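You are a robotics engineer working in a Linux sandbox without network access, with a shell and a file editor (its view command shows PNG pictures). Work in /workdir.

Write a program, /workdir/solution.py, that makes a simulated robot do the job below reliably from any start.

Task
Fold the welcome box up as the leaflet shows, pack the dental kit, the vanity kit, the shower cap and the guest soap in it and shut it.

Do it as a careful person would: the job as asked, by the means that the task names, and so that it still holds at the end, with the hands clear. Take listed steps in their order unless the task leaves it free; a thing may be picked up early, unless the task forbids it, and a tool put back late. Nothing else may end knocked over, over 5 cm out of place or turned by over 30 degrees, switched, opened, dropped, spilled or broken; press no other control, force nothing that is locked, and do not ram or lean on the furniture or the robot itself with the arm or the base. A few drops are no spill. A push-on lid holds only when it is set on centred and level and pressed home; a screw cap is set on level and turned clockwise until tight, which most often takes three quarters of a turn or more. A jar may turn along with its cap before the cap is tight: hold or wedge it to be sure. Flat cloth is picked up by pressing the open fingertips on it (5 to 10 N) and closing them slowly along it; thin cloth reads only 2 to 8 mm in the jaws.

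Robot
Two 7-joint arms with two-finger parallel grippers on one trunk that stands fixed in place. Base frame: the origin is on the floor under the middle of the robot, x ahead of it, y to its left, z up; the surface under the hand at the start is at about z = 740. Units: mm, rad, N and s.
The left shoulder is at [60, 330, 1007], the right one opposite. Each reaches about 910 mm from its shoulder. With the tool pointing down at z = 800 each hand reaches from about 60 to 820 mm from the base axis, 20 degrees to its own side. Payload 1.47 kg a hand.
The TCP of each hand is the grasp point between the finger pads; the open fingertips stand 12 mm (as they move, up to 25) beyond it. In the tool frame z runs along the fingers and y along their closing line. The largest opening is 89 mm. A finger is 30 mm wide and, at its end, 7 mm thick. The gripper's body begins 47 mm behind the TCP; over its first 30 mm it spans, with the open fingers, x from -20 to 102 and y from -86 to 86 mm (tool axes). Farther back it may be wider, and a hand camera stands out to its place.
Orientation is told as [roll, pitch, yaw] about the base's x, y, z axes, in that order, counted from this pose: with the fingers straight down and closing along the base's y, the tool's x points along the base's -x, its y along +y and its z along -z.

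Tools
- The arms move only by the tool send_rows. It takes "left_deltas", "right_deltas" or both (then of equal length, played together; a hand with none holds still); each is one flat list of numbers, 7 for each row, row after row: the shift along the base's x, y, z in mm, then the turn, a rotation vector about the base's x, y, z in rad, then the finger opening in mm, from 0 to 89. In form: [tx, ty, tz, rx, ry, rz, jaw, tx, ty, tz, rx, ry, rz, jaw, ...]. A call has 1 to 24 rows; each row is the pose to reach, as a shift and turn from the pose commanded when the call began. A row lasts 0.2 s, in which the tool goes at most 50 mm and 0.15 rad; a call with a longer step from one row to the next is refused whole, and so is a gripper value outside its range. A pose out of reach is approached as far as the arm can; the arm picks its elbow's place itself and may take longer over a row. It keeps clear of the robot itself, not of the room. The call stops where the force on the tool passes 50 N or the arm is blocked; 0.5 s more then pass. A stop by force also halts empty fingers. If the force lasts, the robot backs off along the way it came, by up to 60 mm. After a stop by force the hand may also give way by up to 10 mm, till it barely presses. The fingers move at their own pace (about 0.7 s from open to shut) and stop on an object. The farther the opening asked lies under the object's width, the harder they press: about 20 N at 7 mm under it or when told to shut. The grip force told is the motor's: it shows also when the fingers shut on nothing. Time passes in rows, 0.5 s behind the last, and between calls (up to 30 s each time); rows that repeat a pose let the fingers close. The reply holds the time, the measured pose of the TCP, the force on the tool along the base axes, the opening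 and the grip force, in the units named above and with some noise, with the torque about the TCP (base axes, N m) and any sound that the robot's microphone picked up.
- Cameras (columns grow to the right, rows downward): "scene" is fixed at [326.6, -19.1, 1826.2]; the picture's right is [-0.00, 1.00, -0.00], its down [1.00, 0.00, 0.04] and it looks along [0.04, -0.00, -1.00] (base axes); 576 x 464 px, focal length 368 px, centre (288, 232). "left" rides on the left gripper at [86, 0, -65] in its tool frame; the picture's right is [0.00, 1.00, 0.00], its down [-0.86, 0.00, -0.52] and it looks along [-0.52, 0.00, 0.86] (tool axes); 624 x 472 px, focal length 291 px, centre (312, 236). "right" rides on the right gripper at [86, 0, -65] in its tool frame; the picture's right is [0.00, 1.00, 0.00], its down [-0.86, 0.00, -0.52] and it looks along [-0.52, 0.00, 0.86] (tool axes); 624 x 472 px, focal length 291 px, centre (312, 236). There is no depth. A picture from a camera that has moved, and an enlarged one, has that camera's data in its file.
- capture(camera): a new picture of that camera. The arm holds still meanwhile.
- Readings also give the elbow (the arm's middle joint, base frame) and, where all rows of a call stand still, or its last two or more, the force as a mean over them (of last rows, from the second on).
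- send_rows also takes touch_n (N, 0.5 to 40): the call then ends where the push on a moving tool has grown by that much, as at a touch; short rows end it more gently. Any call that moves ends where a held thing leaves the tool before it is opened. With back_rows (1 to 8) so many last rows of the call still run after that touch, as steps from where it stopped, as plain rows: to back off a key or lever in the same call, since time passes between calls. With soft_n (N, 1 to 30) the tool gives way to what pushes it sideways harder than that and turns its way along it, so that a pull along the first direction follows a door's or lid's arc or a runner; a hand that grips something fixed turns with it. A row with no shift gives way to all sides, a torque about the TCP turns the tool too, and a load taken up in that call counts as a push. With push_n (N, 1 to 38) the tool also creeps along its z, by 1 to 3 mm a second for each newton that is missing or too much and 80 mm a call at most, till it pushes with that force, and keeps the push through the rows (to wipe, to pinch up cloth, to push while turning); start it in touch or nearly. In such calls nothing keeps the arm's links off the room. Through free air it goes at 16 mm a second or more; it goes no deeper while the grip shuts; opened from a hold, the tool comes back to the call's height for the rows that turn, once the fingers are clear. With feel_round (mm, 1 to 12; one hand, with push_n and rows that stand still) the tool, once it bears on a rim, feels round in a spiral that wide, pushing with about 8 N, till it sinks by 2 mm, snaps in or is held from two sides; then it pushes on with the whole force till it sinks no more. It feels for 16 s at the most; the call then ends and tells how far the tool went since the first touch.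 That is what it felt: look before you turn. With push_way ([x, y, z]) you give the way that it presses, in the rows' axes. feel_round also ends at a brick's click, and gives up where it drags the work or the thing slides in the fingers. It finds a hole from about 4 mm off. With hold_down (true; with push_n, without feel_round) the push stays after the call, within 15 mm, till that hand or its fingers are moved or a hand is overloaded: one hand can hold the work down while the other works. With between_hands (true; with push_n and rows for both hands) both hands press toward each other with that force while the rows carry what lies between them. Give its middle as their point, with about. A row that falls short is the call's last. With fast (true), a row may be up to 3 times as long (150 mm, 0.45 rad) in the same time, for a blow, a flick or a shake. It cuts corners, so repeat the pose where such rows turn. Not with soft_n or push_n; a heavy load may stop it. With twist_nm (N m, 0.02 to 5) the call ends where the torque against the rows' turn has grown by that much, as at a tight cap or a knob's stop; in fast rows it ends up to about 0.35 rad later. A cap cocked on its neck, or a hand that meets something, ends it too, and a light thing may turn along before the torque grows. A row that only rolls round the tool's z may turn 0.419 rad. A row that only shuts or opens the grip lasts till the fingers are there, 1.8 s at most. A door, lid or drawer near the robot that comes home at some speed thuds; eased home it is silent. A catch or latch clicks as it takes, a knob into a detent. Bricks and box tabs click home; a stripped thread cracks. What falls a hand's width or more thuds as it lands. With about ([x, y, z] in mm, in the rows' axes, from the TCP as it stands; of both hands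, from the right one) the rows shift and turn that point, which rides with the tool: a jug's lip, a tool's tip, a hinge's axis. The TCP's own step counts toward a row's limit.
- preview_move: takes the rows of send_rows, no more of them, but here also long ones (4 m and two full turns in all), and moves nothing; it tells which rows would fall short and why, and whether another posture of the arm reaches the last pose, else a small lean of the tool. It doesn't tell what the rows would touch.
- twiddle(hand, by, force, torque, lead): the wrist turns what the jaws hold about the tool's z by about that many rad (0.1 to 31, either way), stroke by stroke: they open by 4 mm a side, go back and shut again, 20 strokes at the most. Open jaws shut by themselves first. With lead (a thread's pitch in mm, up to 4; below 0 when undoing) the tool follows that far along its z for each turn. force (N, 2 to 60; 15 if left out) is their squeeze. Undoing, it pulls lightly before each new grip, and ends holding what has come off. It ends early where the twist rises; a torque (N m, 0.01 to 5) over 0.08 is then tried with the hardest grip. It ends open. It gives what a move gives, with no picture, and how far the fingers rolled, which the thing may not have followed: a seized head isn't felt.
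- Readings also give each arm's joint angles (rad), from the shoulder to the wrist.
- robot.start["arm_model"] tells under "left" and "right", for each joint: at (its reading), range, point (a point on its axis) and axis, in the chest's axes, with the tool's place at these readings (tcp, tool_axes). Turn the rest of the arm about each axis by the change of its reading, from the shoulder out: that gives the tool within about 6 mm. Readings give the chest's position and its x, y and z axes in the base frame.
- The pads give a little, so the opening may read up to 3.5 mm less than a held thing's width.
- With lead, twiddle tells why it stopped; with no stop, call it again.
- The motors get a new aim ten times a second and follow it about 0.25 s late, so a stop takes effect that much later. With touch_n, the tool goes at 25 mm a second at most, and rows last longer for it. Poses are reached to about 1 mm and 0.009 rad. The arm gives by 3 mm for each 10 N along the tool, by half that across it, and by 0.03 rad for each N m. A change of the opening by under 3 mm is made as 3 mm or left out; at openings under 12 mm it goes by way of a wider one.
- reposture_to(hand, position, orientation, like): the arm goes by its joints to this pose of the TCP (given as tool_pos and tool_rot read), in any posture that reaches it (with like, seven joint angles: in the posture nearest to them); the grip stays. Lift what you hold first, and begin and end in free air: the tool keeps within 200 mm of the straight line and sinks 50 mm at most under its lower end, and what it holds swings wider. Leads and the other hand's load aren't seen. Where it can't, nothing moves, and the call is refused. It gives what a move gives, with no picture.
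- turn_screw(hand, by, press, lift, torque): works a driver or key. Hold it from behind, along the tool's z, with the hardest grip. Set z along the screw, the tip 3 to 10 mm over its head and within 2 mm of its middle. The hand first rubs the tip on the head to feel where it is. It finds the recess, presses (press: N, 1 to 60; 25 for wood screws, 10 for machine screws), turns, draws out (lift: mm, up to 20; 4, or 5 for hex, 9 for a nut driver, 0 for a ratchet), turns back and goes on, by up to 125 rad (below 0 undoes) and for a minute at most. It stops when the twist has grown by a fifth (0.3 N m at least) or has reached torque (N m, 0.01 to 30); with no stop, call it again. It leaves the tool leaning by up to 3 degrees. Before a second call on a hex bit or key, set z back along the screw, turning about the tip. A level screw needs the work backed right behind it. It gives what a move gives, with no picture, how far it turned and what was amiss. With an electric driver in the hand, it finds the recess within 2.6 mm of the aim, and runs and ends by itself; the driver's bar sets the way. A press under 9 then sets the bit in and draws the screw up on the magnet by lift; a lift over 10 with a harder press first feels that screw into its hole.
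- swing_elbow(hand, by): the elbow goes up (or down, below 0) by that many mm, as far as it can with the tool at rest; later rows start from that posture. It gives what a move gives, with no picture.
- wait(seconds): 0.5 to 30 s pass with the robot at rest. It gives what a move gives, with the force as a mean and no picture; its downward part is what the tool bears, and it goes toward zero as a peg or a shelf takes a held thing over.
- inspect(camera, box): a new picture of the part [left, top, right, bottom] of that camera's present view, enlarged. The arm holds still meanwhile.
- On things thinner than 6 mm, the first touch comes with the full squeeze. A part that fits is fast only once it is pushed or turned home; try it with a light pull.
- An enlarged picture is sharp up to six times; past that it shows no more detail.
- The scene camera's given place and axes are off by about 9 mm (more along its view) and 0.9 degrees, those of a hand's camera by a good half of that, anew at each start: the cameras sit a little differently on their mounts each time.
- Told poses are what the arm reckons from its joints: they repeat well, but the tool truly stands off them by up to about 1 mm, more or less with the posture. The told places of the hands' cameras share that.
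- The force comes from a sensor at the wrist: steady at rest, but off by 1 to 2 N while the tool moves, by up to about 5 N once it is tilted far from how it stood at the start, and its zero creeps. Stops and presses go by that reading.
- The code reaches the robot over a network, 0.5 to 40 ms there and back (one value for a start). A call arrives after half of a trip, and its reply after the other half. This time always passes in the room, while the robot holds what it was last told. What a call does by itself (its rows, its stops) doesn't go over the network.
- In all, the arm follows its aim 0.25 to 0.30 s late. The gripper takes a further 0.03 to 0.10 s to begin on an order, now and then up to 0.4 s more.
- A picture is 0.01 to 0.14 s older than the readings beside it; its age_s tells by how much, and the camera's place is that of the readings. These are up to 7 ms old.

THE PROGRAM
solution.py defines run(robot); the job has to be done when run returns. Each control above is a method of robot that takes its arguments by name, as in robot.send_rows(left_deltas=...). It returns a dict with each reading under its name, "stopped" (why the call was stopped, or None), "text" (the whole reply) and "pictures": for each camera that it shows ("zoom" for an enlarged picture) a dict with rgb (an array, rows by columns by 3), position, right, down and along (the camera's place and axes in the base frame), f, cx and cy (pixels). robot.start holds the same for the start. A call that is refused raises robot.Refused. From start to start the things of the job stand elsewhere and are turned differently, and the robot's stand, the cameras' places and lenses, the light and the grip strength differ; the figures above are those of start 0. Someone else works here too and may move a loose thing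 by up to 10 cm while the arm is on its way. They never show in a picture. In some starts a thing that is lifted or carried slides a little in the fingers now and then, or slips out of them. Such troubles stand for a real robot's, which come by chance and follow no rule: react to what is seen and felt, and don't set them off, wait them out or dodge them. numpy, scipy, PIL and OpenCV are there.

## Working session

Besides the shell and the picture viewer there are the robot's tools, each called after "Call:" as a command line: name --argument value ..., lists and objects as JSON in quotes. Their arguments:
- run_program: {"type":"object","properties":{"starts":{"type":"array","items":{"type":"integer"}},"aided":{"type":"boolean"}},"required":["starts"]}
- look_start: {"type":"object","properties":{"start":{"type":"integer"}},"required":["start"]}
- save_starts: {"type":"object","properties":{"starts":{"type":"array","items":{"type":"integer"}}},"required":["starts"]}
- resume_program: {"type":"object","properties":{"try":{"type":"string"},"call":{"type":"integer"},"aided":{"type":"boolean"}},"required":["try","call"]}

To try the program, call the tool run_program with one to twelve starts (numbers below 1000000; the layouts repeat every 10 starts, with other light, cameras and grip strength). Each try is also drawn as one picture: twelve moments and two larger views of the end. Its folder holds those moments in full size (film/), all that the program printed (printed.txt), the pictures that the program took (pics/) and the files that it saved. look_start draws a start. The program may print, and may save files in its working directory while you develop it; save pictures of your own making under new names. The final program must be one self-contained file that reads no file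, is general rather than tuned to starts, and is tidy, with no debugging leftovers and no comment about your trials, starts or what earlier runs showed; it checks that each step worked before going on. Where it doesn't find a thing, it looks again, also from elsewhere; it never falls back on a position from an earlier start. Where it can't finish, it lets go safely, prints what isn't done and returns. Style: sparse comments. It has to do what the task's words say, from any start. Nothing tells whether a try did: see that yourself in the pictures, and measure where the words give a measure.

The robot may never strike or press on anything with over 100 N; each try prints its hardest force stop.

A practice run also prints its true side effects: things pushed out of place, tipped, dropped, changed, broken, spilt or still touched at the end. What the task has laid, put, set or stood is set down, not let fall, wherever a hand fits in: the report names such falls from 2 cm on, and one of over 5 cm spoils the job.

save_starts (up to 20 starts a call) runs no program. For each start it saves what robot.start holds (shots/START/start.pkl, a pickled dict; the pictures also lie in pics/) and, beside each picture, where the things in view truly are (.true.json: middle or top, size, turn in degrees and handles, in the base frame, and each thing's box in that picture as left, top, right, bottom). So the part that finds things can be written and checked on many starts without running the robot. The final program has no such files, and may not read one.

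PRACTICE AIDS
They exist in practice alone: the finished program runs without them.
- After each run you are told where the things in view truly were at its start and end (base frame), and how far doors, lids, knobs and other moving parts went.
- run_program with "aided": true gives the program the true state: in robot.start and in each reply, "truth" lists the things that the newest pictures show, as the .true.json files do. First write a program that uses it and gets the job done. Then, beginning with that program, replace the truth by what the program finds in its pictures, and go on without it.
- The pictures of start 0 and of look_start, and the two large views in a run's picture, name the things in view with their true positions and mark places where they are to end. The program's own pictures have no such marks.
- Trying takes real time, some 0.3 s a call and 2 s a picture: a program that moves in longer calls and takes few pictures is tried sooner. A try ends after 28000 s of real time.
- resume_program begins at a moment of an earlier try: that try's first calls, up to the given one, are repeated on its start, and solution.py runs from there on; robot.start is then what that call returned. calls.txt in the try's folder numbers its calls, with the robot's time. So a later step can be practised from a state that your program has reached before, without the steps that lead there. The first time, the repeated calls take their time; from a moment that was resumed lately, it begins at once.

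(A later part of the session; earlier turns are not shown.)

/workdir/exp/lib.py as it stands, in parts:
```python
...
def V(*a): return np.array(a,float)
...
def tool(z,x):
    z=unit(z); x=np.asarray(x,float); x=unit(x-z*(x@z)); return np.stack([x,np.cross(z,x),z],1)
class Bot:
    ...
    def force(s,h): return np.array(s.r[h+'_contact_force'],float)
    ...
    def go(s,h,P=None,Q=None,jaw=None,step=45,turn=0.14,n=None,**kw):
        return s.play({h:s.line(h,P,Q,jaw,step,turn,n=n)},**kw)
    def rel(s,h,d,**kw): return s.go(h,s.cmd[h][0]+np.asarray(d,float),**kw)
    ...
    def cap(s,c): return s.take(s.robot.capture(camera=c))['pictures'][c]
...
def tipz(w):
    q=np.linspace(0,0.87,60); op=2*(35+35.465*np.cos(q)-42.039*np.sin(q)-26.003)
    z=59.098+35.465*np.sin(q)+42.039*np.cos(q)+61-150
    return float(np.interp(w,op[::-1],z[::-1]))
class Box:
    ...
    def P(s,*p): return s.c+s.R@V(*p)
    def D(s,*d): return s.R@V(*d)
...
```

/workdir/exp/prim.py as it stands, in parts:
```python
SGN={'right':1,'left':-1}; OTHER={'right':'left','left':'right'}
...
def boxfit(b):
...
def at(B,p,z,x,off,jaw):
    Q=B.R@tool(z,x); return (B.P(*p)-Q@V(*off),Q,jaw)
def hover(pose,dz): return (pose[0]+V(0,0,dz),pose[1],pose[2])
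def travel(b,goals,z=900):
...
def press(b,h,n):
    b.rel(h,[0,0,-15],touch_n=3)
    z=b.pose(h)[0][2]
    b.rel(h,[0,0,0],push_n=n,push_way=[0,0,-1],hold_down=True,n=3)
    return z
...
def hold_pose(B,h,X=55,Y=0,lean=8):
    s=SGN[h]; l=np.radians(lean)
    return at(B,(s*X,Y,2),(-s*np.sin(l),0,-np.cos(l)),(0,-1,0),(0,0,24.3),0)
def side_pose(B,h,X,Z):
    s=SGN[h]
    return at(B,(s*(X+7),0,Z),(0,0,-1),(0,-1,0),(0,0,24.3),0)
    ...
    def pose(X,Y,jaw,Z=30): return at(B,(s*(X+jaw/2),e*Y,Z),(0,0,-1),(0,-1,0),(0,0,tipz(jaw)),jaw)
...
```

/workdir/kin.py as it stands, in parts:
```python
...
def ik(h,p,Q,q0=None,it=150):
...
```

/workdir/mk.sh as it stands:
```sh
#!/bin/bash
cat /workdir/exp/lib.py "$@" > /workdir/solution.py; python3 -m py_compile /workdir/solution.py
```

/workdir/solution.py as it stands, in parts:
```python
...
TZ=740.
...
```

Call:
run_program --starts '[1]' --aided true

```text
start 1: the program ran to its end; ended at 80 s after 79 calls; force stops 1, the hardest at 50 N; side effects: none; picture: runs/016_start1/film.png
truly, at the start (base frame, mm): welcome box middle [532.0, -36.0, 741.0], turned -99.0 degrees; dental kit middle [653.0, -293.0, 749.0], turned -50.0 degrees; welcome box inside top [533.0, -37.0, 742.0], turned -99.0 degrees; vanity kit middle [532.0, -319.0, 749.0], turned 63.0 degrees; shower cap middle [671.0, 208.0, 749.0], turned -153.0 degrees; guest soap middle [515.0, 182.0, 749.0], turned 1.0 degrees; welcome box right front ear middle [418.0, -142.0, 741.0], turned to -0.0 degrees (shut 90.0, open 0.0); welcome box right side middle [514.0, -157.0, 741.0], turned to 0.0 degrees (shut 90.0, open 0.0); welcome box right back ear middle [608.0, -171.0, 741.0], turned to 0.0 degrees (shut 90.0, open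 0.0); welcome box left front ear middle [455.0, 99.0, 741.0], turned to -0.0 degrees (shut 90.0, open 0.0); welcome box front wall middle [438.0, -22.0, 741.0], turned to -0.0 degrees (shut 90.0, open 0.0); welcome box wall top middle [410.0, -18.0, 741.0], turned to -0.0 degrees (shut 90.0, open 0.0); welcome box inner wall middle [382.0, -13.0, 741.0], turned to -0.0 degrees (shut 90.0, open 0.0); welcome box left side middle [551.0, 84.0, 741.0], turned to 0.0 degrees (shut 90.0, open 0.0); welcome box back wall middle [627.0, -51.0, 741.0], turned to -0.0 degrees (shut 90.0, open 0.0); welcome box right lid wing middle [704.0, -177.0, 741.0], turned to 0.0 degrees (shut 90.0, open 0.0)
truly, at the end (base frame, mm): welcome box middle [442.0, 0.0, 741.0], turned -91.0 degrees; dental kit middle [653.0, -293.0, 749.0], turned -50.0 degrees; welcome box inside top [443.0, 0.0, 742.0], turned -91.0 degrees; vanity kit middle [532.0, -319.0, 749.0], turned 63.0 degrees; shower cap middle [671.0, 208.0, 749.0], turned -153.0 degrees; guest soap middle [515.0, 181.0, 749.0], turned 0.0 degrees; welcome box right lid wing middle [632.0, -114.0, 741.0], turned to 0.0 degrees (shut 90.0, open 0.0); welcome box left side middle [444.0, 122.0, 741.0], turned to 0.0 degrees (shut 90.0, open 0.0); welcome box right back ear middle [536.0, -123.0, 741.0], turned to 0.1 degrees (shut 90.0, open 0.0); welcome box front wall middle [346.0, 1.0, 741.0], turned to -0.0 degrees (shut 90.0, open 0.0); welcome box left front ear middle [347.0, 123.0, 741.0], turned to 0.1 degrees (shut 90.0, open 0.0); welcome box left back ear middle [539.0, 121.0, 741.0], turned to 0.1 degrees (shut 90.0, open 0.0); welcome box back wall middle [538.0, -1.0, 741.0], turned to 0.0 degrees (shut 90.0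, open 0.0); welcome box wall top middle [318.0, 2.0, 741.0], turned to -0.0 degrees (shut 90.0, open 0.0); welcome box lid middle [630.0, -2.0, 741.0], turned to -0.0 degrees (shut 90.0, open 0.0); welcome box inner wall middle [290.0, 2.0, 741.0], turned to -0.0 degrees (shut 90.0, open 0.0)
truly, parts that move: welcome box right front ear turns from 90 (shut) to 0 (open) degrees: -0 at the start, -0 to 0.1 on the way, 0.1 at the end; welcome box right side turns from 90 (shut) to 0 (open) degrees: 0 at the start, 0 to 0.6 on the way, 0.6 at the end; welcome box right back ear turns from 90 (shut) to 0 (open) degrees: 0 at the start, 0 to 0.1 on the way, 0.1 at the end; welcome box left front ear turns from 90 (shut) to 0 (open) degrees: -0 at the start, -0 to 0.2 on the way, 0.1 at the end; welcome box front wall turns from 90 (shut) to 0 (open) degrees: -0 at the start, -0 to -0 on the way, -0 at the end; welcome box wall top turns from 90 (shut) to 0 (open) degrees: -0 at the start, -0 to -0 on the way, -0 at the end; welcome box inner wall turns from 90 (shut) to 0 (open) degrees: -0 at the start, -0 to -0 on the way, -0 at the end; welcome box left side turns from 90 (shut) to 0 (open) degrees: 0 at the start, 0 to 0.1 on the way, 0 at the end
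dragged [453.4  -1.8 740. ] -93.81542850919787
dragged [441.6   1.  740. ] -90.87081655288878
STOP stopped in row 1 (right hand): the held thing left the tool; the commanded pose is now the measured one
[438.   1. 740.] -90.67339073224348
[439.   2. 740.] -90.67339073224348
left side dz 0.2
-2 -2.5 -0.1 [-0.5 -0.3  1.5]
0 -0.1 0.2 [-0.1 -0.2 -0.2]
1 0.9 0.0 [-1.3 -0.5  1.9]
2 1.9 1.3 [-1.2  0.7  2.1]
3 2.0 1.0 [-2.5  0.6  4.1]
4 2.8 1.4 [-3.2 -1.1  5.2]
5 4.0 1.7 [-3.3 -0.4  5.1]
STOP stopped in row 3 (left hand): the force on the tool passed its limit at 50 N (the readings are from after the stop); the commanded pose is now the measured one
left side 40 dz 19.1
-2 -1.4 19.0 [  5.    9.9 -29.8]
0 -0.6 19.0 [  3.7   9.8 -29.4]
1 -0.1 19.0 [  3.7  10.5 -29.7]
2 2.1 18.8 [  3.8  10.3 -29.3]
3 2.3 18.8 [  3.7  10.6 -29.6]
4 3.4 19.0 [  3.6  10.8 -29.5]
5 3.9 19.1 [  3.5  10.6 -29.5]
left wing dz 0.3
-2 -3.3 0.3 [-0.2 -0.  -0.1]
0 -0.4 0.2 [ 0.  -0.1 -0.2]
1 0.7 0.8 [-0.2 -0.   1. ]
2 1.2 0.7 [-1.1  0.3  2.3]
3 1.7 0.6 [-1.7  0.6  2.8]
4 3.5 1.3 [-1.7  0.3  3.2]
5 3.5 1.2 [-1.6  0.3  3.2]
[441.4   0.  740. ] -90.87081655288878
right side dz 0.2
-2 -2.3 0.3 [-0.2  0.3  0. ]
0 -0.1 0.3 [0.8 0.  2.4]
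1 0.6 0.2 [ 0.7 -0.3  0.3]
2 0.7 0.2 [ 2.5 -1.1  2.9]
3 1.1 0.2 [3.4 0.1 0.9]
4 1.1 0.2 [ 3.6 -0.3  1. ]
5 1.5 0.3 [ 5.3 -1.4  2. ]
right side 40 dz 0.2
-2 -2.2 0.4 [ 1.6 -1.2  3.8]
0 0.1 0.4 [ 1.6 -0.7  3.1]
1 0.7 0.5 [2.3 1.2 0.1]
2 0.8 0.5 [ 5.2 -1.7  4.1]
3 1.0 0.5 [ 7.2 -1.4  4.5]
right wing dz 0.8
-2 -2.1 0.5 [0.9 0.  1.3]
0 -0.6 0.8 [2.  1.2 1.7]
1 -0.2 0.8 [4.  0.2 2.5]
2 -0.1 0.5 [ 4.4 -0.   2.8]
3 0.3 0.5 [5.6 0.8 2.6]
4 0.5 0.6 [5.7 0.6 2.7]
5 1.6 0.6 [6.5 1.5 2.4]
```

```bash
cd /workdir && cat runs/016_start1/printed.txt
```

```text
dragged [453.4  -1.8 740. ] -93.81542850919787
dragged [441.6   1.  740. ] -90.87081655288878
STOP stopped in row 1 (right hand): the held thing left the tool; the commanded pose is now the measured one
[438.   1. 740.] -90.67339073224348
[439.   2. 740.] -90.67339073224348
left side dz 0.2
-2 -2.5 -0.1 [-0.5 -0.3  1.5]
0 -0.1 0.2 [-0.1 -0.2 -0.2]
1 0.9 0.0 [-1.3 -0.5  1.9]
2 1.9 1.3 [-1.2  0.7  2.1]
3 2.0 1.0 [-2.5  0.6  4.1]
4 2.8 1.4 [-3.2 -1.1  5.2]
5 4.0 1.7 [-3.3 -0.4  5.1]
STOP stopped in row 3 (left hand): the force on the tool passed its limit at 50 N (the readings are from after the stop); the commanded pose is now the measured one
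left side 40 dz 19.1
-2 -1.4 19.0 [  5.    9.9 -29.8]
0 -0.6 19.0 [  3.7   9.8 -29.4]
1 -0.1 19.0 [  3.7  10.5 -29.7]
2 2.1 18.8 [  3.8  10.3 -29.3]
3 2.3 18.8 [  3.7  10.6 -29.6]
4 3.4 19.0 [  3.6  10.8 -29.5]
5 3.9 19.1 [  3.5  10.6 -29.5]
left wing dz 0.3
-2 -3.3 0.3 [-0.2 -0.  -0.1]
0 -0.4 0.2 [ 0.  -0.1 -0.2]
1 0.7 0.8 [-0.2 -0.   1. ]
2 1.2 0.7 [-1.1  0.3  2.3]
3 1.7 0.6 [-1.7  0.6  2.8]
4 3.5 1.3 [-1.7  0.3  3.2]
5 3.5 1.2 [-1.6  0.3  3.2]
[441.4   0.  740. ] -90.87081655288878
right side dz 0.2
-2 -2.3 0.3 [-0.2  0.3  0. ]
0 -0.1 0.3 [0.8 0.  2.4]
1 0.6 0.2 [ 0.7 -0.3  0.3]
2 0.7 0.2 [ 2.5 -1.1  2.9]
3 1.1 0.2 [3.4 0.1 0.9]
4 1.1 0.2 [ 3.6 -0.3  1. ]
5 1.5 0.3 [ 5.3 -1.4  2. ]
right side 40 dz 0.2
-2 -2.2 0.4 [ 1.6 -1.2  3.8]
0 0.1 0.4 [ 1.6 -0.7  3.1]
1 0.7 0.5 [2.3 1.2 0.1]
2 0.8 0.5 [ 5.2 -1.7  4.1]
3 1.0 0.5 [ 7.2 -1.4  4.5]
right wing dz 0.8
-2 -2.1 0.5 [0.9 0.  1.3]
0 -0.6 0.8 [2.  1.2 1.7]
1 -0.2 0.8 [4.  0.2 2.5]
2 -0.1 0.5 [ 4.4 -0.   2.8]
3 0.3 0.5 [5.6 0.8 2.6]
4 0.5 0.6 [5.7 0.6 2.7]
5 1.6 0.6 [6.5 1.5 2.4]
```

```bash
cd /workdir && tail -5 runs/016_start1/calls.txt && cat > exp/e5.py <<'EOF'
def probe(b,B,h,p,d,tag,x=(0,-1,0)):
    d=V(*d); Q=B.R@tool((0,0,-1),x); o=Q.T@B.D(*d); o=o*(7 if abs(o[1])>0.5 else 15)
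    def sp(u,Z): return (B.P(*(V(*p)+d*u+V(0,0,Z)))-Q@(o+V(0,0,24.3)),Q,0)
    travel(b,{h:sp(-8,12)},z=800); b.go(h,*sp(-8,4),n=2); f0=b.force(h)
    b.rel(h,[0,0,-10],touch_n=2)
    dz=b.pose(h)[0][2]-sp(0,0)[0][2]; print(tag,'dz',round(dz,1))
    for u in (-2,0,1.5,3,4.5,6):
        b.go(h,*sp(u,dz-0.2),n=1); f=B.R.T@(b.force(h)-f0); q=B.R.T@(b.pose(h)[0]-sp(0,0)[0])
        print(u,round(q@d,1),round(q[2],1),f.round(1))
        if -f@d>6 or q[2]>dz+1.4: break
    b.go(h,*sp(-8,dz+1))
def run(robot):
    np.set_printoptions(suppress=True)
    b=Bot(robot); b.cap('scene'); B=boxfit(b)
    travel(b,{'left':hover(hold_pose(B,'left',X=0,Y=210,lean=0),8),'right':hover(side_pose(B,'right',100,0),80)},z=860)
    press(b,'left',22); B=boxfit(b); print(B.c,B.yaw)
    probe(b,B,'right',(-148,-40,0),(1,0,0),'right on left side')
    b.rel('right',[0,0,60]); b.rel('left',[0,0,60]); b.go('right',[400,-250,900])
    travel(b,{'left':hover(side_pose(B,'left',100,0),80)},z=860)
    travel(b,{'right':hover(hold_pose(B,'right',X=0,Y=210,lean=0),8)},z=860)
    press(b,'right',22); B=boxfit(b); print(B.c,B.yaw)
    probe(b,B,'left',(148,-40,0),(-1,0,0),'left on right side')
EOF
./mk.sh exp/prim.py exp/e5.py
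```

```text
75 76.3 s send_rows
76 77.1 s send_rows
77 77.9 s send_rows
78 79.4 s send_rows
79 80.2 s send_rows
```

Call:
resume_program --try "016_start1" --call 11 --aided true

```text
start 1: the program ran to its end; ended at 47 s after 21 calls; force stops 0; side effects: none; picture: runs/017_start1/film.png
truly, at the start (base frame, mm): welcome box middle [532.0, -36.0, 741.0], turned -99.0 degrees; dental kit middle [653.0, -293.0, 749.0], turned -50.0 degrees; welcome box inside top [533.0, -37.0, 742.0], turned -99.0 degrees; vanity kit middle [532.0, -319.0, 749.0], turned 63.0 degrees; shower cap middle [671.0, 208.0, 749.0], turned -153.0 degrees; guest soap middle [515.0, 182.0, 749.0], turned 1.0 degrees; welcome box right front ear middle [418.0, -142.0, 741.0], turned to -0.0 degrees (shut 90.0, open 0.0); welcome box right side middle [514.0, -157.0, 741.0], turned to 0.0 degrees (shut 90.0, open 0.0); welcome box right back ear middle [608.0, -171.0, 741.0], turned to 0.0 degrees (shut 90.0, open 0.0); welcome box left front ear middle [455.0, 99.0, 741.0], turned to -0.0 degrees (shut 90.0, open 0.0); welcome box front wall middle [438.0, -22.0, 741.0], turned to -0.0 degrees (shut 90.0, open 0.0); welcome box wall top middle [410.0, -18.0, 741.0], turned to -0.0 degrees (shut 90.0, open 0.0); welcome box inner wall middle [382.0, -13.0, 741.0], turned to -0.0 degrees (shut 90.0, open 0.0); welcome box left side middle [551.0, 84.0, 741.0], turned to 0.0 degrees (shut 90.0, open 0.0); welcome box back wall middle [627.0, -51.0, 741.0], turned to -0.0 degrees (shut 90.0, open 0.0); welcome box right lid wing middle [704.0, -177.0, 741.0], turned to 0.0 degrees (shut 90.0, open 0.0)
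truly, at the end (base frame, mm): welcome box middle [441.0, 1.0, 741.0], turned -91.0 degrees; dental kit middle [653.0, -293.0, 749.0], turned -50.0 degrees; welcome box inside top [442.0, 1.0, 742.0], turned -91.0 degrees; vanity kit middle [532.0, -319.0, 749.0], turned 63.0 degrees; shower cap middle [671.0, 208.0, 749.0], turned -153.0 degrees; guest soap middle [515.0, 182.0, 749.0], turned 1.0 degrees; welcome box right side middle [439.0, -121.0, 741.0], turned to 0.1 degrees (shut 90.0, open 0.0); welcome box right lid wing middle [630.0, -114.0, 741.0], turned to 0.0 degrees (shut 90.0, open 0.0); welcome box right front ear middle [343.0, -120.0, 741.0], turned to 0.1 degrees (shut 90.0, open 0.0); welcome box right back ear middle [534.0, -122.0, 741.0], turned to 0.1 degrees (shut 90.0, open 0.0); welcome box lid middle [628.0, -1.0, 741.0], turned to 0.0 degrees (shut 90.0, open 0.0); welcome box lid flap middle [716.0, -3.0, 741.0], turned to 0.0 degrees (shut 90.0, open 0.0); welcome box front wall middle [345.0, 2.0, 741.0], turned to -0.0 degrees (shut 90.0, open 0.0); welcome box wall top middle [316.0, 2.0, 741.0], turned to -0.0 degrees (shut 90.0, open 0.0); welcome box inner wall middle [289.0, 2.0, 741.0], turned to -0.0 degrees (shut 90.0, open 0.0); welcome box back wall middle [536.0, 0.0, 741.0], turned to -0.0 degrees (shut 90.0, open 0.0)
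truly, parts that move: welcome box right front ear turns from 90 (shut) to 0 (open) degrees: -0 at the start, -0 to 0.1 on the way, 0.1 at the end; welcome box right side turns from 90 (shut) to 0 (open) degrees: 0 at the start, 0 to 0.1 on the way, 0.1 at the end; welcome box right back ear turns from 90 (shut) to 0 (open) degrees: 0 at the start, 0 to 0.1 on the way, 0.1 at the end; welcome box left front ear turns from 90 (shut) to 0 (open) degrees: -0 at the start, -0 to 0.2 on the way, 0.2 at the end; welcome box front wall turns from 90 (shut) to 0 (open) degrees: -0 at the start, -0 to -0 on the way, -0 at the end; welcome box wall top turns from 90 (shut) to 0 (open) degrees: -0 at the start, -0 to -0 on the way, -0 at the end; welcome box inner wall turns from 90 (shut) to 0 (open) degrees: -0 at the start, -0 to -0 on the way, -0 at the end; welcome box left side turns from 90 (shut) to 0 (open) degrees: 0 at the start, 0 to 0.1 on the way, 0.1 at the end
[440.95464484   0.49912749 740.        ] -90.48855949782886
REACH right hand out of reach, approached as far as the arm can row 4 (row 4: the arm would meet the other arm; short by 38.0 mm and 0.0 rad)
right on left side dz 34.7
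-2 151.1 74.9 [-0.1 -0.   0. ]
[440.65971139   1.00241255 740.        ] -90.81240644637006
left on right side dz 0.0
-2 -1.2 0.2 [  8.8   4.9 -20.4]
```

```bash
cd /workdir && python3 - <<'EOF'
import re
s=open('exp/e5.py').read()
s=s[:s.index('def run')]+'''def run(robot):
    np.set_printoptions(suppress=True)
    b=Bot(robot); B=boxfit(b); h='right'
    b.go('left',[400,350,950])
    rev=lambda B:Box(B.c,B.yaw-180)
    B=rev(B); G=Box((590,0),-90)
    pose=lambda B:at(B,(0,-30,2),(0,0,-1),(0,-1,0),(0,0,tipz(89)),89)
    travel(b,{h:hover(pose(B),8)}); press(b,h,15)
    for i in range(2):
        B=rev(boxfit(b)); p,Q=b.cmd[h]; T=G.R@B.R.T
        b.go(h,G.c+T@(p-B.c),T@Q,step=20,turn=0.06,push_n=15,push_way=[0,0,-1])
    b.rel(h,[0,0,20]); b.rel(h,[0,0,20]); B=rev(boxfit(b))
    for h in ('right','left'):
        o=OTHER[h]; s=SGN[h]
        travel(b,{o:hover(hold_pose(B,o),8),h:hover(side_pose(B,h,158,0),8)},z=860)
        press(b,o,22); B=rev(boxfit(b)); print(B.c,B.yaw)
        probe(b,B,h,(s*148,0,0),(-s,0,0),h+' hand')
        b.rel(o,[0,0,30])
'''
open('exp/e5.py','w').write(s)
EOF
./mk.sh exp/prim.py exp/e5.py
```

```text
(no output)
```

Call:
run_program --starts '[5]' --aided true

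```text
start 5: the program ran to its end; ended at 40 s after 36 calls; force stops 1, the hardest at 72 N; side effects: none; picture: runs/018_start5/film.png
truly, at the start (base frame, mm): welcome box middle [653.0, 84.0, 741.0], turned 71.0 degrees; dental kit middle [479.0, -176.0, 749.0], turned -160.0 degrees; welcome box inside top [652.0, 84.0, 742.0], turned 71.0 degrees; vanity kit middle [625.0, -197.0, 749.0], turned -35.0 degrees; shower cap middle [620.0, 325.0, 749.0], turned 107.0 degrees; guest soap middle [487.0, 339.0, 749.0], turned -20.0 degrees; welcome box lid flap middle [392.0, 172.0, 741.0], turned to 0.0 degrees (shut 90.0, open 0.0); welcome box right lid wing middle [508.0, 252.0, 741.0], turned to 0.0 degrees (shut 90.0, open 0.0); welcome box lid middle [475.0, 144.0, 741.0], turned to 0.0 degrees (shut 90.0, open 0.0); welcome box left lid wing middle [436.0, 39.0, 741.0], turned to 0.0 degrees (shut 90.0, open 0.0); welcome box back wall middle [563.0, 115.0, 741.0], turned to -0.0 degrees (shut 90.0, open 0.0); welcome box right back ear middle [602.0, 230.0, 741.0], turned to 0.0 degrees (shut 90.0, open 0.0); welcome box left back ear middle [524.0, -1.0, 741.0], turned to 0.0 degrees (shut 90.0, open 0.0); welcome box right side middle [692.0, 200.0, 741.0], turned to 0.0 degrees (shut 90.0, open 0.0); welcome box left side middle [614.0, -32.0, 741.0], turned to 0.0 degrees (shut 90.0, open 0.0)
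truly, at the end (base frame, mm): welcome box middle [589.0, 5.0, 741.0], turned 87.0 degrees; dental kit middle [478.0, -182.0, 749.0], turned -164.0 degrees; welcome box inside top [588.0, 5.0, 742.0], turned 87.0 degrees; vanity kit middle [625.0, -203.0, 749.0], turned -35.0 degrees; shower cap middle [620.0, 325.0, 749.0], turned 107.0 degrees; guest soap middle [487.0, 339.0, 749.0], turned -20.0 degrees; welcome box right side middle [596.0, 127.0, 741.0], turned to 0.2 degrees (shut 90.0, open 0.0); welcome box left side middle [582.0, -117.0, 741.0], turned to 0.0 degrees (shut 90.0, open 0.0); welcome box right back ear middle [501.0, 132.0, 741.0], turned to 0.1 degrees (shut 90.0, open 0.0); welcome box right front ear middle [692.0, 121.0, 741.0], turned to 0.1 degrees (shut 90.0, open 0.0); welcome box left back ear middle [488.0, -111.0, 741.0], turned to 0.1 degrees (shut 90.0, open 0.0); welcome box back wall middle [493.0, 10.0, 741.0], turned to 0.0 degrees (shut 90.0, open 0.0); welcome box left front ear middle [679.0, -122.0, 741.0], turned to 0.1 degrees (shut 90.0, open 0.0); welcome box front wall middle [685.0, 0.0, 741.0], turned to 0.0 degrees (shut 90.0, open 0.0); welcome box wall top middle [713.0, -2.0, 741.0], turned to 0.0 degrees (shut 90.0, open 0.0); welcome box inner wall middle [741.0, -3.0, 741.0], turned to -0.0 degrees (shut 90.0, open 0.0)
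truly, parts that move: welcome box lid flap turns from 90 (shut) to 0 (open) degrees: 0 at the start, 0 to 0 on the way, 0 at the end; welcome box right lid wing turns from 90 (shut) to 0 (open) degrees: 0 at the start, 0 to 0 on the way, 0 at the end; welcome box lid turns from 90 (shut) to 0 (open) degrees: 0 at the start, 0 to 0 on the way, -0 at the end; welcome box left lid wing turns from 90 (shut) to 0 (open) degrees: 0 at the start, 0 to 0 on the way, 0 at the end; welcome box back wall turns from 90 (shut) to 0 (open) degrees: -0 at the start, -0 to -0 on the way, 0 at the end; welcome box right back ear turns from 90 (shut) to 0 (open) degrees: 0 at the start, 0 to 0.1 on the way, 0.1 at the end; welcome box left back ear turns from 90 (shut) to 0 (open) degrees: 0 at the start, 0 to 0.1 on the way, 0.1 at the end; welcome box right side turns from 90 (shut) to 0 (open) degrees: 0 at the start, 0 to 0.2 on the way, 0.2 at the end
STOP stopped in row 1 (right hand): the held thing left the tool; the commanded pose is now the measured one
STOP stopped in row 10 (right hand): the force on the tool passed its limit at 72 N (the readings are from after the stop); the commanded pose is now the measured one
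[585.6  -1.6 740. ] -93.43711736899618
right hand dz 1.0
-2 -1.7 1.3 [-0.   0.3  0.4]
0 0.3 1.2 [-0.1  0.3  0.2]
1.5 1.3 1.1 [-0.1  0.1 -0.1]
3 3.5 1.7 [0.3 0.4 0.3]
4.5 4.3 1.4 [0.5 0.3 1.4]
6 6.1 1.6 [0.9 0.1 2.1]
[590.2   5.8 740. ] -92.94759158886163
left hand dz 0.0
-2 -2.1 0.0 [ 1.2  2.2 -5.5]
0 -0.2 -0.1 [ 0.4  1.6 -5.1]
1.5 0.9 0.0 [-1.1  0.5 -4.5]
3 1.0 0.0 [-2.   1.3 -4.2]
4.5 1.3 0.0 [-4.4 -0.  -3.4]
6 1.4 0.1 [-5.8 -0.5 -2.8]
```

```bash
cd /workdir
python3 - <<'EOF'
import numpy as np
from kin import *
np.set_printoptions(precision=2,suppress=True)
for h in M: print(h,np.array(M[h]['range']).T, M[h]['at'])
def tool(z,x):
    z=np.array(z,float); z/=np.linalg.norm(z); x=np.array(x,float); x=x-z*(x@z); x/=np.linalg.norm(x); return np.stack([x,np.cross(z,x),z],1)
for h,s in (('left',1),('right',-1)):
    for name,x in (('toward',(-1,0,0)),('out',(0,s,0)),('away',(1,0,0)),('in',(0,-s,0))):
        for p in ((280,s*150,760),(370,s*50,765),(460,s*50,765)):
            q0=np.array(M[h]['at']); best=None
            for j7 in (-2.5,0,2.5):
                q0[6]=j7; q,e,r=ik(h,np.array(p,float),tool((0,0,-1),x),q0)
                if best is None or e+r*100<best[1]+best[2]*100-1e-3: best=(q,e,r)
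            print(h,name,p,best[0],round(best[1],1),round(best[2],3))
EOF
```

```text
left [[-3.05 -2.02 -3.05 -0.05 -3.05 -1.66 -3.05]
 [ 3.05  2.06  3.05  3.16  3.05  3.11  3.05]] [0.70145, -0.16493, -0.21764, 2.09963, -0.03805, 1.20323, -2.64121]
right [[-3.05 -2.02 -3.05 -0.05 -3.05 -1.66 -3.05]
 [ 3.05  2.06  3.05  3.16  3.05  3.11  3.05]] [1.3912, -0.56304, -0.8505, 2.2143, -0.42446, 1.34303, -2.41606]
left toward (280, 150, 760) [ 1.47 -0.15 -0.87  2.9  -0.34  0.36 -2.22] 0.0 0.0
left toward (370, 50, 765) [ 0.07  0.28  0.63  2.43 -0.35  0.5  -2.15] 0.0 0.0
left toward (460, 50, 765) [-0.17  0.56  0.79  2.14 -0.64  0.69 -2.09] 0.0 0.0
left out (280, 150, 760) [ 0.18 -0.12  0.56  2.91  0.19  0.35  2.12] 0.0 0.0
left out (370, 50, 765) [ 1.29  0.26 -0.52  2.44  0.28  0.49  2.1 ] 0.0 0.0
left out (460, 50, 765) [ 1.11  0.45 -0.5   2.16  0.37  0.61  1.92] 0.0 0.0
left away (280, 150, 760) [ 0.41 -0.11  0.31  2.91  0.1   0.34  0.62] 0.0 0.0
left away (370, 50, 765) [ 0.79  0.22 -0.05  2.44  0.03  0.47  0.72] 0.0 0.0
left away (460, 50, 765) [ 0.85  0.41 -0.23  2.17  0.17  0.58  0.49] 0.0 0.0
left in (280, 150, 760) [ 0.93 -0.11 -0.27  2.91 -0.09  0.34 -0.82] 0.0 0.0
left in (370, 50, 765) [ 0.8   0.22 -0.06  2.44  0.03  0.47 -0.86] 0.0 0.0
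left in (460, 50, 765) [ 0.79  0.4  -0.17  2.17  0.12  0.58 -1.05] 0.0 0.0
right toward (280, -150, 760) [ 1.93 -0.4  -1.45  2.85 -0.89  0.52 -1.83] 0.0 0.0
right toward (370, -50, 765) [ 0.36  0.24  0.35  2.44 -0.18  0.48 -2.28] 0.0 0.0
right toward (460, -50, 765) [-0.06  0.51  0.68  2.15 -0.52  0.65 -2.16] 0.0 0.0
right out (280, -150, 760) [ 0.63 -0.11  0.06  2.91  0.02  0.34  2.24] 0.0 0.0
right out (370, -50, 765) [ 1.61  0.35 -0.83  2.42  0.51  0.54  1.93] 0.0 0.0
right out (460, -50, 765) [ 1.43  0.58 -0.83  2.13  0.67  0.71  1.71] 0.0 0.0
right away (280, -150, 760) [ 1.46 -0.15 -0.86  2.9  -0.33  0.36  0.91] 0.0 0.0
right away (370, -50, 765) [ 1.47  0.3  -0.7   2.43  0.4   0.51  0.45] 0.0 0.0
right away (460, -50, 765) [ 1.36  0.54 -0.76  2.14  0.6   0.68  0.19] 0.0 0.0
right in (280, -150, 760) [ 1.24 -0.13 -0.61  2.9  -0.21  0.35 -0.74] 0.0 0.0
right in (370, -50, 765) [ 1.39  0.28 -0.62  2.43  0.34  0.5  -1.09] 0.0 0.0
right in (460, -50, 765) [ 1.33  0.53 -0.72  2.14  0.57  0.67 -1.36] 0.0 0.0
```

```bash
cd /workdir && cat > exp/lib.py <<'EOF'
import numpy as np, cv2, pickle
from scipy.spatial.transform import Rotation as Rot
np.set_printoptions(suppress=True,precision=2,linewidth=200)
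R0=np.diag([-1.,1.,-1.]); TZ=740.
SGN={'right':1,'left':-1}; OTHER={'right':'left','left':'right'}
def rv(v): return Rot.from_rotvec(np.asarray(v,float)).as_matrix()
def logR(R): return Rot.from_matrix(R).as_rotvec()
def Rx(d): return rv([np.radians(d),0,0])
def Ry(d): return rv([0,np.radians(d),0])
def Rz(d): return rv([0,0,np.radians(d)])
def unit(v): v=np.asarray(v,float); return v/np.linalg.norm(v)
def V(*a): return np.array(a,float)
def sin(d): return np.sin(np.radians(d))
def cos(d): return np.cos(np.radians(d))
def proj(p,X):
    D=np.asarray(X,float)-p['position']; z=D@p['along']
    return np.stack([p['cx']+p['f']*(D@p['right'])/z,p['cy']+p['f']*(D@p['down'])/z],-1)
def tool(z,x):
    z=unit(z); x=np.asarray(x,float); x=unit(x-z*(x@z)); return np.stack([x,np.cross(z,x),z],1)
def tipz(w):
    q=np.linspace(0,0.87,60); op=2*(35+35.465*np.cos(q)-42.039*np.sin(q)-26.003)
    z=59.098+35.465*np.sin(q)+42.039*np.cos(q)+61-150
    return float(np.interp(w,op[::-1],z[::-1]))
def split(h,Q):
    a=np.cross([0,0,-1.],Q[:,2]); n=np.linalg.norm(a)
    t=a/max(n,1e-9)*np.arctan2(n,-Q[2,2]); x=rv(-t)@Q[:,0]
    w=np.degrees(np.arctan2(-SGN[h]*x[1],x[0]))
    return t,(w+220)%360-220
def join(h,t,w): return rv(t)@tool((0,0,-1),(cos(w),-SGN[h]*sin(w),0))
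class Bot:
    def __init__(s,robot):
        s.robot=robot; s.r=robot.start; s.cmd={}; s.jaw={}; s.seen={}
        for h in ('left','right'):
            s.cmd[h]=s.pose(h); s.jaw[h]=float(np.clip(s.r[h+'_gripper_width'],0,89))
            if s.jaw[h]>88: s.jaw[h]=89.
    def pose(s,h):
        return np.array(s.r[h+'_tool_pos'],float), Rot.from_euler('xyz',s.r[h+'_tool_rot']).as_matrix()@R0
    def force(s,h): return np.array(s.r[h+'_contact_force'],float)
    def sync(s,h): s.cmd[h]=s.pose(h)
    def take(s,r):
        s.r={**s.r,**r}
        for k in r:
            if 'reach' in k or 'sound' in k or 'hear' in k: print('NOTE',k,r[k])
        return r
    def play(s,paths,**kw):
        n=max(len(p) for p in paths.values())
        for i in range(0,n,24):
            a={}
            for h,p in paths.items():
                p=list(p)+[p[-1]]*(n-len(p)); p0,Q0=s.cmd[h]; rows=[]
                for P,Q,j in p[i:i+24]: rows+=[*(P-p0),*logR(Q@Q0.T),float(j)]
                a[h+'_deltas']=[float(x) for x in rows]; s.cmd[h]=(np.array(P),Q); s.jaw[h]=j
            r=s.take(s.robot.send_rows(**a,**kw))
            if r['stopped'] and 'as much as was asked' not in r['stopped']: print('STOP',r['stopped'][:200])
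            if r['stopped'] or 'push_n' in kw or 'soft_n' in kw:
                for h in paths: s.sync(h)
            if r['stopped']: break
        return r
    def line(s,h,P=None,Q=None,jaw=None,step=45,turn=0.14,frm=None,n=None):
        p0,Q0=frm or s.cmd[h]
        P=p0 if P is None else np.asarray(P,float); Q=Q0 if Q is None else Q; jaw=s.jaw[h] if jaw is None else jaw
        (t0,w0),(t1,w1)=split(h,Q0),split(h,Q)
        a=np.hypot(np.linalg.norm(t1-t0),np.radians(w1-w0))*1.03
        n=max(n or 1,int(np.ceil(max(np.linalg.norm(P-p0)/step,a/turn))))
        while True:
            out=[(p0+(P-p0)*t,join(h,t0+(t1-t0)*t,w0+(w1-w0)*t),jaw) for t in np.arange(1,n+1)/n]
            Qs=[Q0]+[o[1] for o in out]
            if max(np.linalg.norm(logR(x@y.T)) for x,y in zip(Qs,Qs[1:]))<0.148: return out
            n+=1
    def way(s,h,poses,**kw):
        path=[]
        for p in poses: path+=s.line(h,*p,frm=path[-1][:2] if path else None,**kw)
        return path
    def thru(s,h,poses,step=45,**kw): return s.play({h:s.way(h,poses,step=step)},**kw)
    def go(s,h,P=None,Q=None,jaw=None,step=45,turn=0.14,n=None,**kw):
        path=s.line(h,P,Q,jaw,step,turn,n=n); r=s.play({h:path},**kw)
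        if r['stopped'] and 'left the tool' in r['stopped']: r=s.play({h:s.line(h,*path[-1],step,turn)},**kw)
        return r
    def rel(s,h,d,**kw): return s.go(h,s.cmd[h][0]+np.asarray(d,float),**kw)
    def wait(s,t): return s.take(s.robot.wait(seconds=t))
    def show(s,tag='',hs=('left','right')):
        o=f"[{s.r['clock']:.1f}] {tag}"
        for h in hs:
            p,Q=s.pose(h); o+=f" | {h[0]} p={p.round(1).tolist()} e={(p-s.cmd[h][0]).round(1).tolist()} F={s.force(h).round(1).tolist()} w={s.r[h+'_gripper_width']}"
        print(o)
    def truth(s,name=None):
        t={x['name'].replace('welcome box ',''):x for x in s.r.get('truth',[])}
        return t if name is None else t.get(name)
    def angles(s): return {k:v['now'] for k,v in s.truth().items() if 'now' in v}
    def cap(s,c): return s.take(s.robot.capture(camera=c))['pictures'][c]
    def zoom(s,X,half=60,cam='scene'):
        if not hasattr(s,'sc'): s.sc=s.robot.start.get('pictures',{}).get('scene') or s.cap('scene')
        u,v=proj(s.sc,X); hv=half*464/576
        u=np.clip(u,half,576-half); v=np.clip(v,hv,464-hv)
        return s.take(s.robot.inspect(camera=cam,box=[int(u-half),int(v-hv),int(u+half),int(v+hv)]))['pictures']['zoom']
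class Box:
    def __init__(s,c,yaw): s.c=V(c[0],c[1],740); s.R=Rz(yaw); s.yaw=yaw
    def P(s,*p): return s.c+s.R@V(*p)
    def D(s,*d): return s.R@V(*d)
    def inv(s,p): return s.R.T@(np.asarray(p)-s.c)
    def __repr__(s): return f'Box({s.c[0]:.1f},{s.c[1]:.1f},{s.yaw:.1f})'
    def aim(s,h,p,w=0,lean=0,pitch=0,jaw=0,off=(0,0)):
        M=s.R@np.diag([SGN[h],1,1]); L=M@Ry(lean)@Rx(pitch)
        x,y,z=L@V(sin(w),cos(w),0),L@V(cos(w),-sin(w),0),L@V(0,0,-1)
        return s.c+M@V(*p)-off[0]*x-off[1]*y-tipz(jaw)*z,tool(z,x),jaw
def boxtruth(b):
    t=b.truth()['welcome box']; return Box(t['centre'],t['yaw'])
def boxfit(b):
    t=b.truth(); m={'welcome box':(0,0),'left side':(-96,0),'right side':(96,0),'front wall':(0,-69.5),'back wall':(0,69.5)}
    A=[];W=[]
    for k,v in m.items():
        if k in t: A.append(v); W.append(t[k].get('pivot',t[k]['centre'])[:2])
    if len(A)<3: return boxtruth(b)
    A=np.array(A,float);W=np.array(W); a=A-A.mean(0); w=W-W.mean(0)
    yaw=np.degrees(np.arctan2((a[:,0]*w[:,1]-a[:,1]*w[:,0]).sum(),(a*w).sum()))
    return Box(W.mean(0)-Rz(yaw)[:2,:2]@A.mean(0),yaw)
def ang(b,*keys):
    a=b.angles(); short=lambda k:''.join(w[0] for w in k.split()).upper()
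    return ' '.join(f"{short(k)}={v:.0f}" for k,v in sorted(a.items()) if (not keys or any(s in k for s in keys)))
def hover(pose,dz): return (pose[0]+V(0,0,dz),pose[1],pose[2])
def travel(b,goals,z=860):
    paths={}
    for h,(P,Q,j) in goals.items():
        p0,Q0=b.cmd[h]; zz=max(z,P[2]); ps=[]
        if p0[2]<zz-1: ps.append((V(p0[0],p0[1],zz),Q0,b.jaw[h]))
        ps.append((V(P[0],P[1],zz),Q,j))
        if zz>P[2]+1: ps.append((P,Q,j))
        paths[h]=b.way(h,ps)
    return b.play(paths)
def press(b,h,n):
    b.rel(h,[0,0,-15],touch_n=3)
    z=b.pose(h)[0][2]
    b.rel(h,[0,0,0],push_n=n,push_way=[0,0,-1],hold_down=True,n=3)
    return z
EOF
cat > exp/prim.py <<'EOF'
def drag(b,B,G,h='right'):
    travel(b,{h:hover(B.aim(h,(0,0,2),w=-180,jaw=89),8)}); press(b,h,15)
    for i in range(2):
        B=boxfit(b); p,Q=b.cmd[h]; T=G.R@B.R.T
        b.go(h,G.c+T@(p-B.c),T@Q,step=20,turn=0.06,push_n=15,push_way=[0,0,-1]); B=boxfit(b); print('dragged',B)
    b.rel(h,[0,0,20])
def hold_pose(B,h,X=52,Y=22): return B.aim(h,(X,Y,2),w=90,lean=8,jaw=45)
def side_tip(B,h,X,Y,Z,lean=30): return B.aim(h,(X,Y,Z),lean=lean,off=(0,-7))
def side_push(B,h,a,Y=0,r=40,lean=30):
    if a<90-lean:
        return side_tip(B,h,96+51*cos(a)-13*sin(lean),Y,51*sin(a)-13*cos(lean),lean)
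    n=V(sin(a),0,-cos(a)); p=V(96+r*cos(a),Y,1+r*sin(a))+n
    return B.aim(h,p,lean=lean,off=(0,-7 if a<90+lean+60 and n@V(cos(lean),0,-sin(lean))>0 else 7))
def start_side(b,B,h,top=70):
    Y=-101
    b.thru(h,[side_tip(B,h,158,Y,-11),side_tip(B,h,146,Y,-11)]+[side_push(B,h,a,Y) for a in np.arange(0,top+1,10)]); b.show('ear lift '+ang(b,h),[h])
    b.thru(h,[side_push(B,h,top-20,Y),side_tip(B,h,150,Y,20),side_tip(B,h,165,Y,20),side_tip(B,h,160,0,20)]); b.show('rest '+ang(b,h),[h])
def fold_side(b,B,h,top=141,hold=8):
    b.thru(h,[side_tip(B,h,156,0,7),side_tip(B,h,140,0,7)]+[side_push(B,h,a) for a in np.linspace(25,top,12)]); b.show(ang(b,h),[h])
    b.wait(hold)
    b.thru(h,[side_push(B,h,a) for a in np.linspace(top,90,4)[1:]]+[side_tip(B,h,115,0,45),side_tip(B,h,125,0,70)]); b.show('rest '+ang(b,h),[h])
def sides(b,h):
    B=boxfit(b); o=OTHER[h]
    travel(b,{o:hover(hold_pose(B,o),8),h:side_tip(B,h,162,-101,15)})
    press(b,o,20); B=boxfit(b); print(B)
    start_side(b,B,h); B=boxfit(b); print(B)
    fold_side(b,B,h); print(boxfit(b))
def fold_ear(b,B,h,e,top=160,hold=3.0):
    def pose(X,Y,jaw,Z=28): return B.aim(h,(X,e*Y,Z),jaw=jaw,off=(0,-jaw/2))
    def sweep(a,r=36):
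        d=V(-sin(a),cos(a)); n=V(cos(a),sin(a))
        return V(96,67.5)+r*d+n*(1+abs(n[0])*5+abs(n[1])*15)
    W=70
    travel(b,{h:pose(125,104,W)},z=825)
    b.thru(h,[pose(sweep(a)[0]+5,sweep(a)[1],W) for a in range(0,136,15)]); b.show(ang(b,h),[h])
    Y=67.5-28
    w=2+43*sin(180-top)+1
    b.thru(h,[pose(97-45,Y+6,55),pose(97-35,Y+2,40),pose(97-25,Y,28),pose(97-w,Y,w),pose(97-w,Y,w)]); b.show(ang(b,h),[h])
    b.wait(hold)
    b.thru(h,[pose(97-30,Y,40),pose(97-45,Y+5,W),pose(97-45,Y+5,W,45),pose(97-45,Y+5,W,65)]); b.show('rest '+ang(b,h),[h])
EOF
cat > exp/e6.py <<'EOF'
def run(robot):
    b=Bot(robot); B=boxfit(b)
    b.go('left',[400,300,950])
    drag(b,B,Box((360+78,0),-90))
    sides(b,'right'); b.rel('left',[0,0,30])
    sides(b,'left'); B=boxfit(b)
    fold_ear(b,B,'left',-1)
    fold_ear(b,B,'left',1)
    b.cap('left'); b.cap('right')
EOF
./mk.sh exp/prim.py exp/e6.py
```

```text
(no output)
```

Call:
run_program --starts '[1]' --aided true

```text
start 1: the program ran to its end; ended at 88 s after 39 calls; force stops 0; side effects: amenity is still touched; picture: runs/019_start1/film.png
truly, at the start (base frame, mm): welcome box middle [532.0, -36.0, 741.0], turned -99.0 degrees; dental kit middle [653.0, -293.0, 749.0], turned -50.0 degrees; welcome box inside top [533.0, -37.0, 742.0], turned -99.0 degrees; vanity kit middle [532.0, -319.0, 749.0], turned 63.0 degrees; shower cap middle [671.0, 208.0, 749.0], turned -153.0 degrees; guest soap middle [515.0, 182.0, 749.0], turned 1.0 degrees; welcome box right front ear middle [418.0, -142.0, 741.0], turned to -0.0 degrees (shut 90.0, open 0.0); welcome box right side middle [514.0, -157.0, 741.0], turned to 0.0 degrees (shut 90.0, open 0.0); welcome box right back ear middle [608.0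, -171.0, 741.0], turned to 0.0 degrees (shut 90.0, open 0.0); welcome box left front ear middle [455.0, 99.0, 741.0], turned to -0.0 degrees (shut 90.0, open 0.0); welcome box front wall middle [438.0, -22.0, 741.0], turned to -0.0 degrees (shut 90.0, open 0.0); welcome box wall top middle [410.0, -18.0, 741.0], turned to -0.0 degrees (shut 90.0, open 0.0); welcome box inner wall middle [382.0, -13.0, 741.0], turned to -0.0 degrees (shut 90.0, open 0.0); welcome box left side middle [551.0, 84.0, 741.0], turned to 0.0 degrees (shut 90.0, open 0.0); welcome box back wall middle [627.0, -51.0, 741.0], turned to -0.0 degrees (shut 90.0, open 0.0); welcome box right lid wing middle [704.0, -177.0, 741.0], turned to 0.0 degrees (shut 90.0, open 0.0)
truly, at the end (base frame, mm): welcome box middle [439.0, 2.0, 741.0], turned -91.0 degrees; dental kit middle [653.0, -293.0, 749.0], turned -50.0 degrees; welcome box inside top [440.0, 2.0, 742.0], turned -91.0 degrees; vanity kit middle [532.0, -319.0, 749.0], turned 63.0 degrees; shower cap middle [671.0, 208.0, 749.0], turned -153.0 degrees; guest soap middle [515.0, 182.0, 749.0], turned 1.0 degrees; welcome box right side middle [438.0, -120.0, 741.0], turned to 0.1 degrees (shut 90.0, open 0.0); welcome box back wall middle [535.0, 1.0, 741.0], turned to 0.0 degrees (shut 90.0, open 0.0); welcome box left side middle [440.0, 124.0, 742.0], turned to 1.2 degrees (shut 90.0, open 0.0); welcome box right back ear middle [532.0, -121.0, 741.0], turned to 0.1 degrees (shut 90.0, open 0.0); welcome box left back ear middle [535.0, 123.0, 742.0], turned to 0.0 degrees (shut 90.0, open 0.0); welcome box right front ear middle [346.0, -118.0, 758.0], turned to 34.7 degrees (shut 90.0, open 0.0); welcome box front wall middle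 [343.0, 3.0, 741.0], turned to -0.1 degrees (shut 90.0, open 0.0); welcome box left front ear middle [347.0, 125.0, 754.0], turned to 25.7 degrees (shut 90.0, open 0.0); welcome box wall top middle [315.0, 4.0, 741.0], turned to -0.0 degrees (shut 90.0, open 0.0); welcome box left lid wing middle [631.0, 113.0, 741.0], turned to 0.0 degrees (shut 90.0, open 0.0)
truly, parts that move: welcome box right front ear turns from 90 (shut) to 0 (open) degrees: -0 at the start, -0 to 73.3 on the way, 34.7 at the end; welcome box right side turns from 90 (shut) to 0 (open) degrees: 0 at the start, 0 to 3.4 on the way, 0.1 at the end; welcome box right back ear turns from 90 (shut) to 0 (open) degrees: 0 at the start, 0 to 0.1 on the way, 0.1 at the end; welcome box left front ear turns from 90 (shut) to 0 (open) degrees: -0 at the start, -0 to 73 on the way, 25.7 at the end; welcome box front wall turns from 90 (shut) to 0 (open) degrees: -0 at the start, -0.1 to -0 on the way, -0.1 at the end; welcome box wall top turns from 90 (shut) to 0 (open) degrees: -0 at the start, -0 to -0 on the way, -0 at the end; welcome box inner wall turns from 90 (shut) to 0 (open) degrees: -0 at the start, -0 to -0 on the way, -0 at the end; welcome box left side turns from 90 (shut) to 0 (open) degrees: 0 at the start, 0 to 5.2 on the way, 1.2 at the end
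dragged Box(449.6,-0.4,-93.2)
dragged Box(439.0,1.2,-90.8)
STOP stopped in row 1 (right hand): the held thing left the tool; the commanded pose is now the measured one
Box(436.6,-0.2,-90.7)
[24.4] ear lift RFE=73 RS=3 | r p=[333.4, -128.4, 795.6] e=[-0.6, -0.6, -0.2] F=[-0.3, -0.7, 0.1] w=0.0
[26.2] rest RBE=0 RFE=35 RS=0 | r p=[434.0, -178.4, 777.1] e=[-0.3, 0.0, -0.5] F=[0.1, -0.5, 0.2] w=0.0
Box(437.4,1.0,-91.5)
[29.6] RBE=0 RFE=35 RS=0 | r p=[434.5, -83.4, 784.5] e=[-0.6, -0.6, -0.0] F=[-0.1, -0.2, 0.3] w=0.0
[39.8] rest RBE=0 RFE=35 RS=0 | r p=[432.8, -142.2, 827.3] e=[-0.7, -0.0, -0.3] F=[0.3, -0.4, -0.1] w=0.0
Box(437.8,0.0,-91.7)
STOP stopped in row 1 (left hand): the held thing left the tool; the commanded pose is now the measured one
Box(437.6,1.0,-91.5)
[50.6] ear lift LFE=73 LS=5 | l p=[339.3, 132.6, 796.6] e=[-0.8, 0.1, 0.8] F=[-0.4, 0.3, 0.1] w=0.0
[52.3] rest LBE=0 LFE=34 LS=2 | l p=[441.9, 179.9, 778.2] e=[-0.5, 0.7, 0.6] F=[-0.1, -0.1, 0.1] w=0.0
Box(438.2,1.0,-90.7)
[55.7] LBE=0 LFE=34 LS=2 | l p=[438.7, 84.4, 785.5] e=[-0.5, -0.4, 1.0] F=[-0.1, 0.0, 0.0] w=0.0
[66.0] rest LBE=0 LFE=34 LS=2 | l p=[439.1, 145.0, 828.0] e=[-0.8, 0.8, 0.4] F=[-0.1, 0.2, -0.1] w=0.0
Box(438.8,2.0,-90.7)
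[70.2] LBE=0 LFE=26 LS=1 | l p=[386.6, 103.5, 786.8] e=[-0.6, 1.0, 0.2] F=[-0.1, 0.2, 0.0] w=70.1
[71.8] LBE=0 LFE=26 LS=1 | l p=[399.4, 91.3, 793.9] e=[-0.9, 0.7, 0.8] F=[0.2, 0.0, 0.1] w=18.0
[76.7] rest LBE=0 LFE=26 LS=1 | l p=[394.1, 90.1, 824.0] e=[-1.2, 0.6, 0.4] F=[0.0, 0.3, 0.0] w=70.1
[81.2] LBE=0 LFE=26 LLW=0 LS=1 | l p=[492.0, 101.5, 787.4] e=[-0.7, 0.3, 0.8] F=[0.0, 0.0, 0.1] w=70.1
[82.8] LBE=0 LFE=26 LLW=0 LS=1 | l p=[478.1, 90.3, 793.4] e=[-1.2, 0.6, 0.3] F=[0.1, 0.0, 0.0] w=18.0
[87.7] rest LBE=0 LFE=26 LLW=0 LS=1 | l p=[482.7, 89.1, 824.2] e=[-1.6, 0.6, 0.6] F=[-0.1, -0.1, 0.1] w=69.6
```

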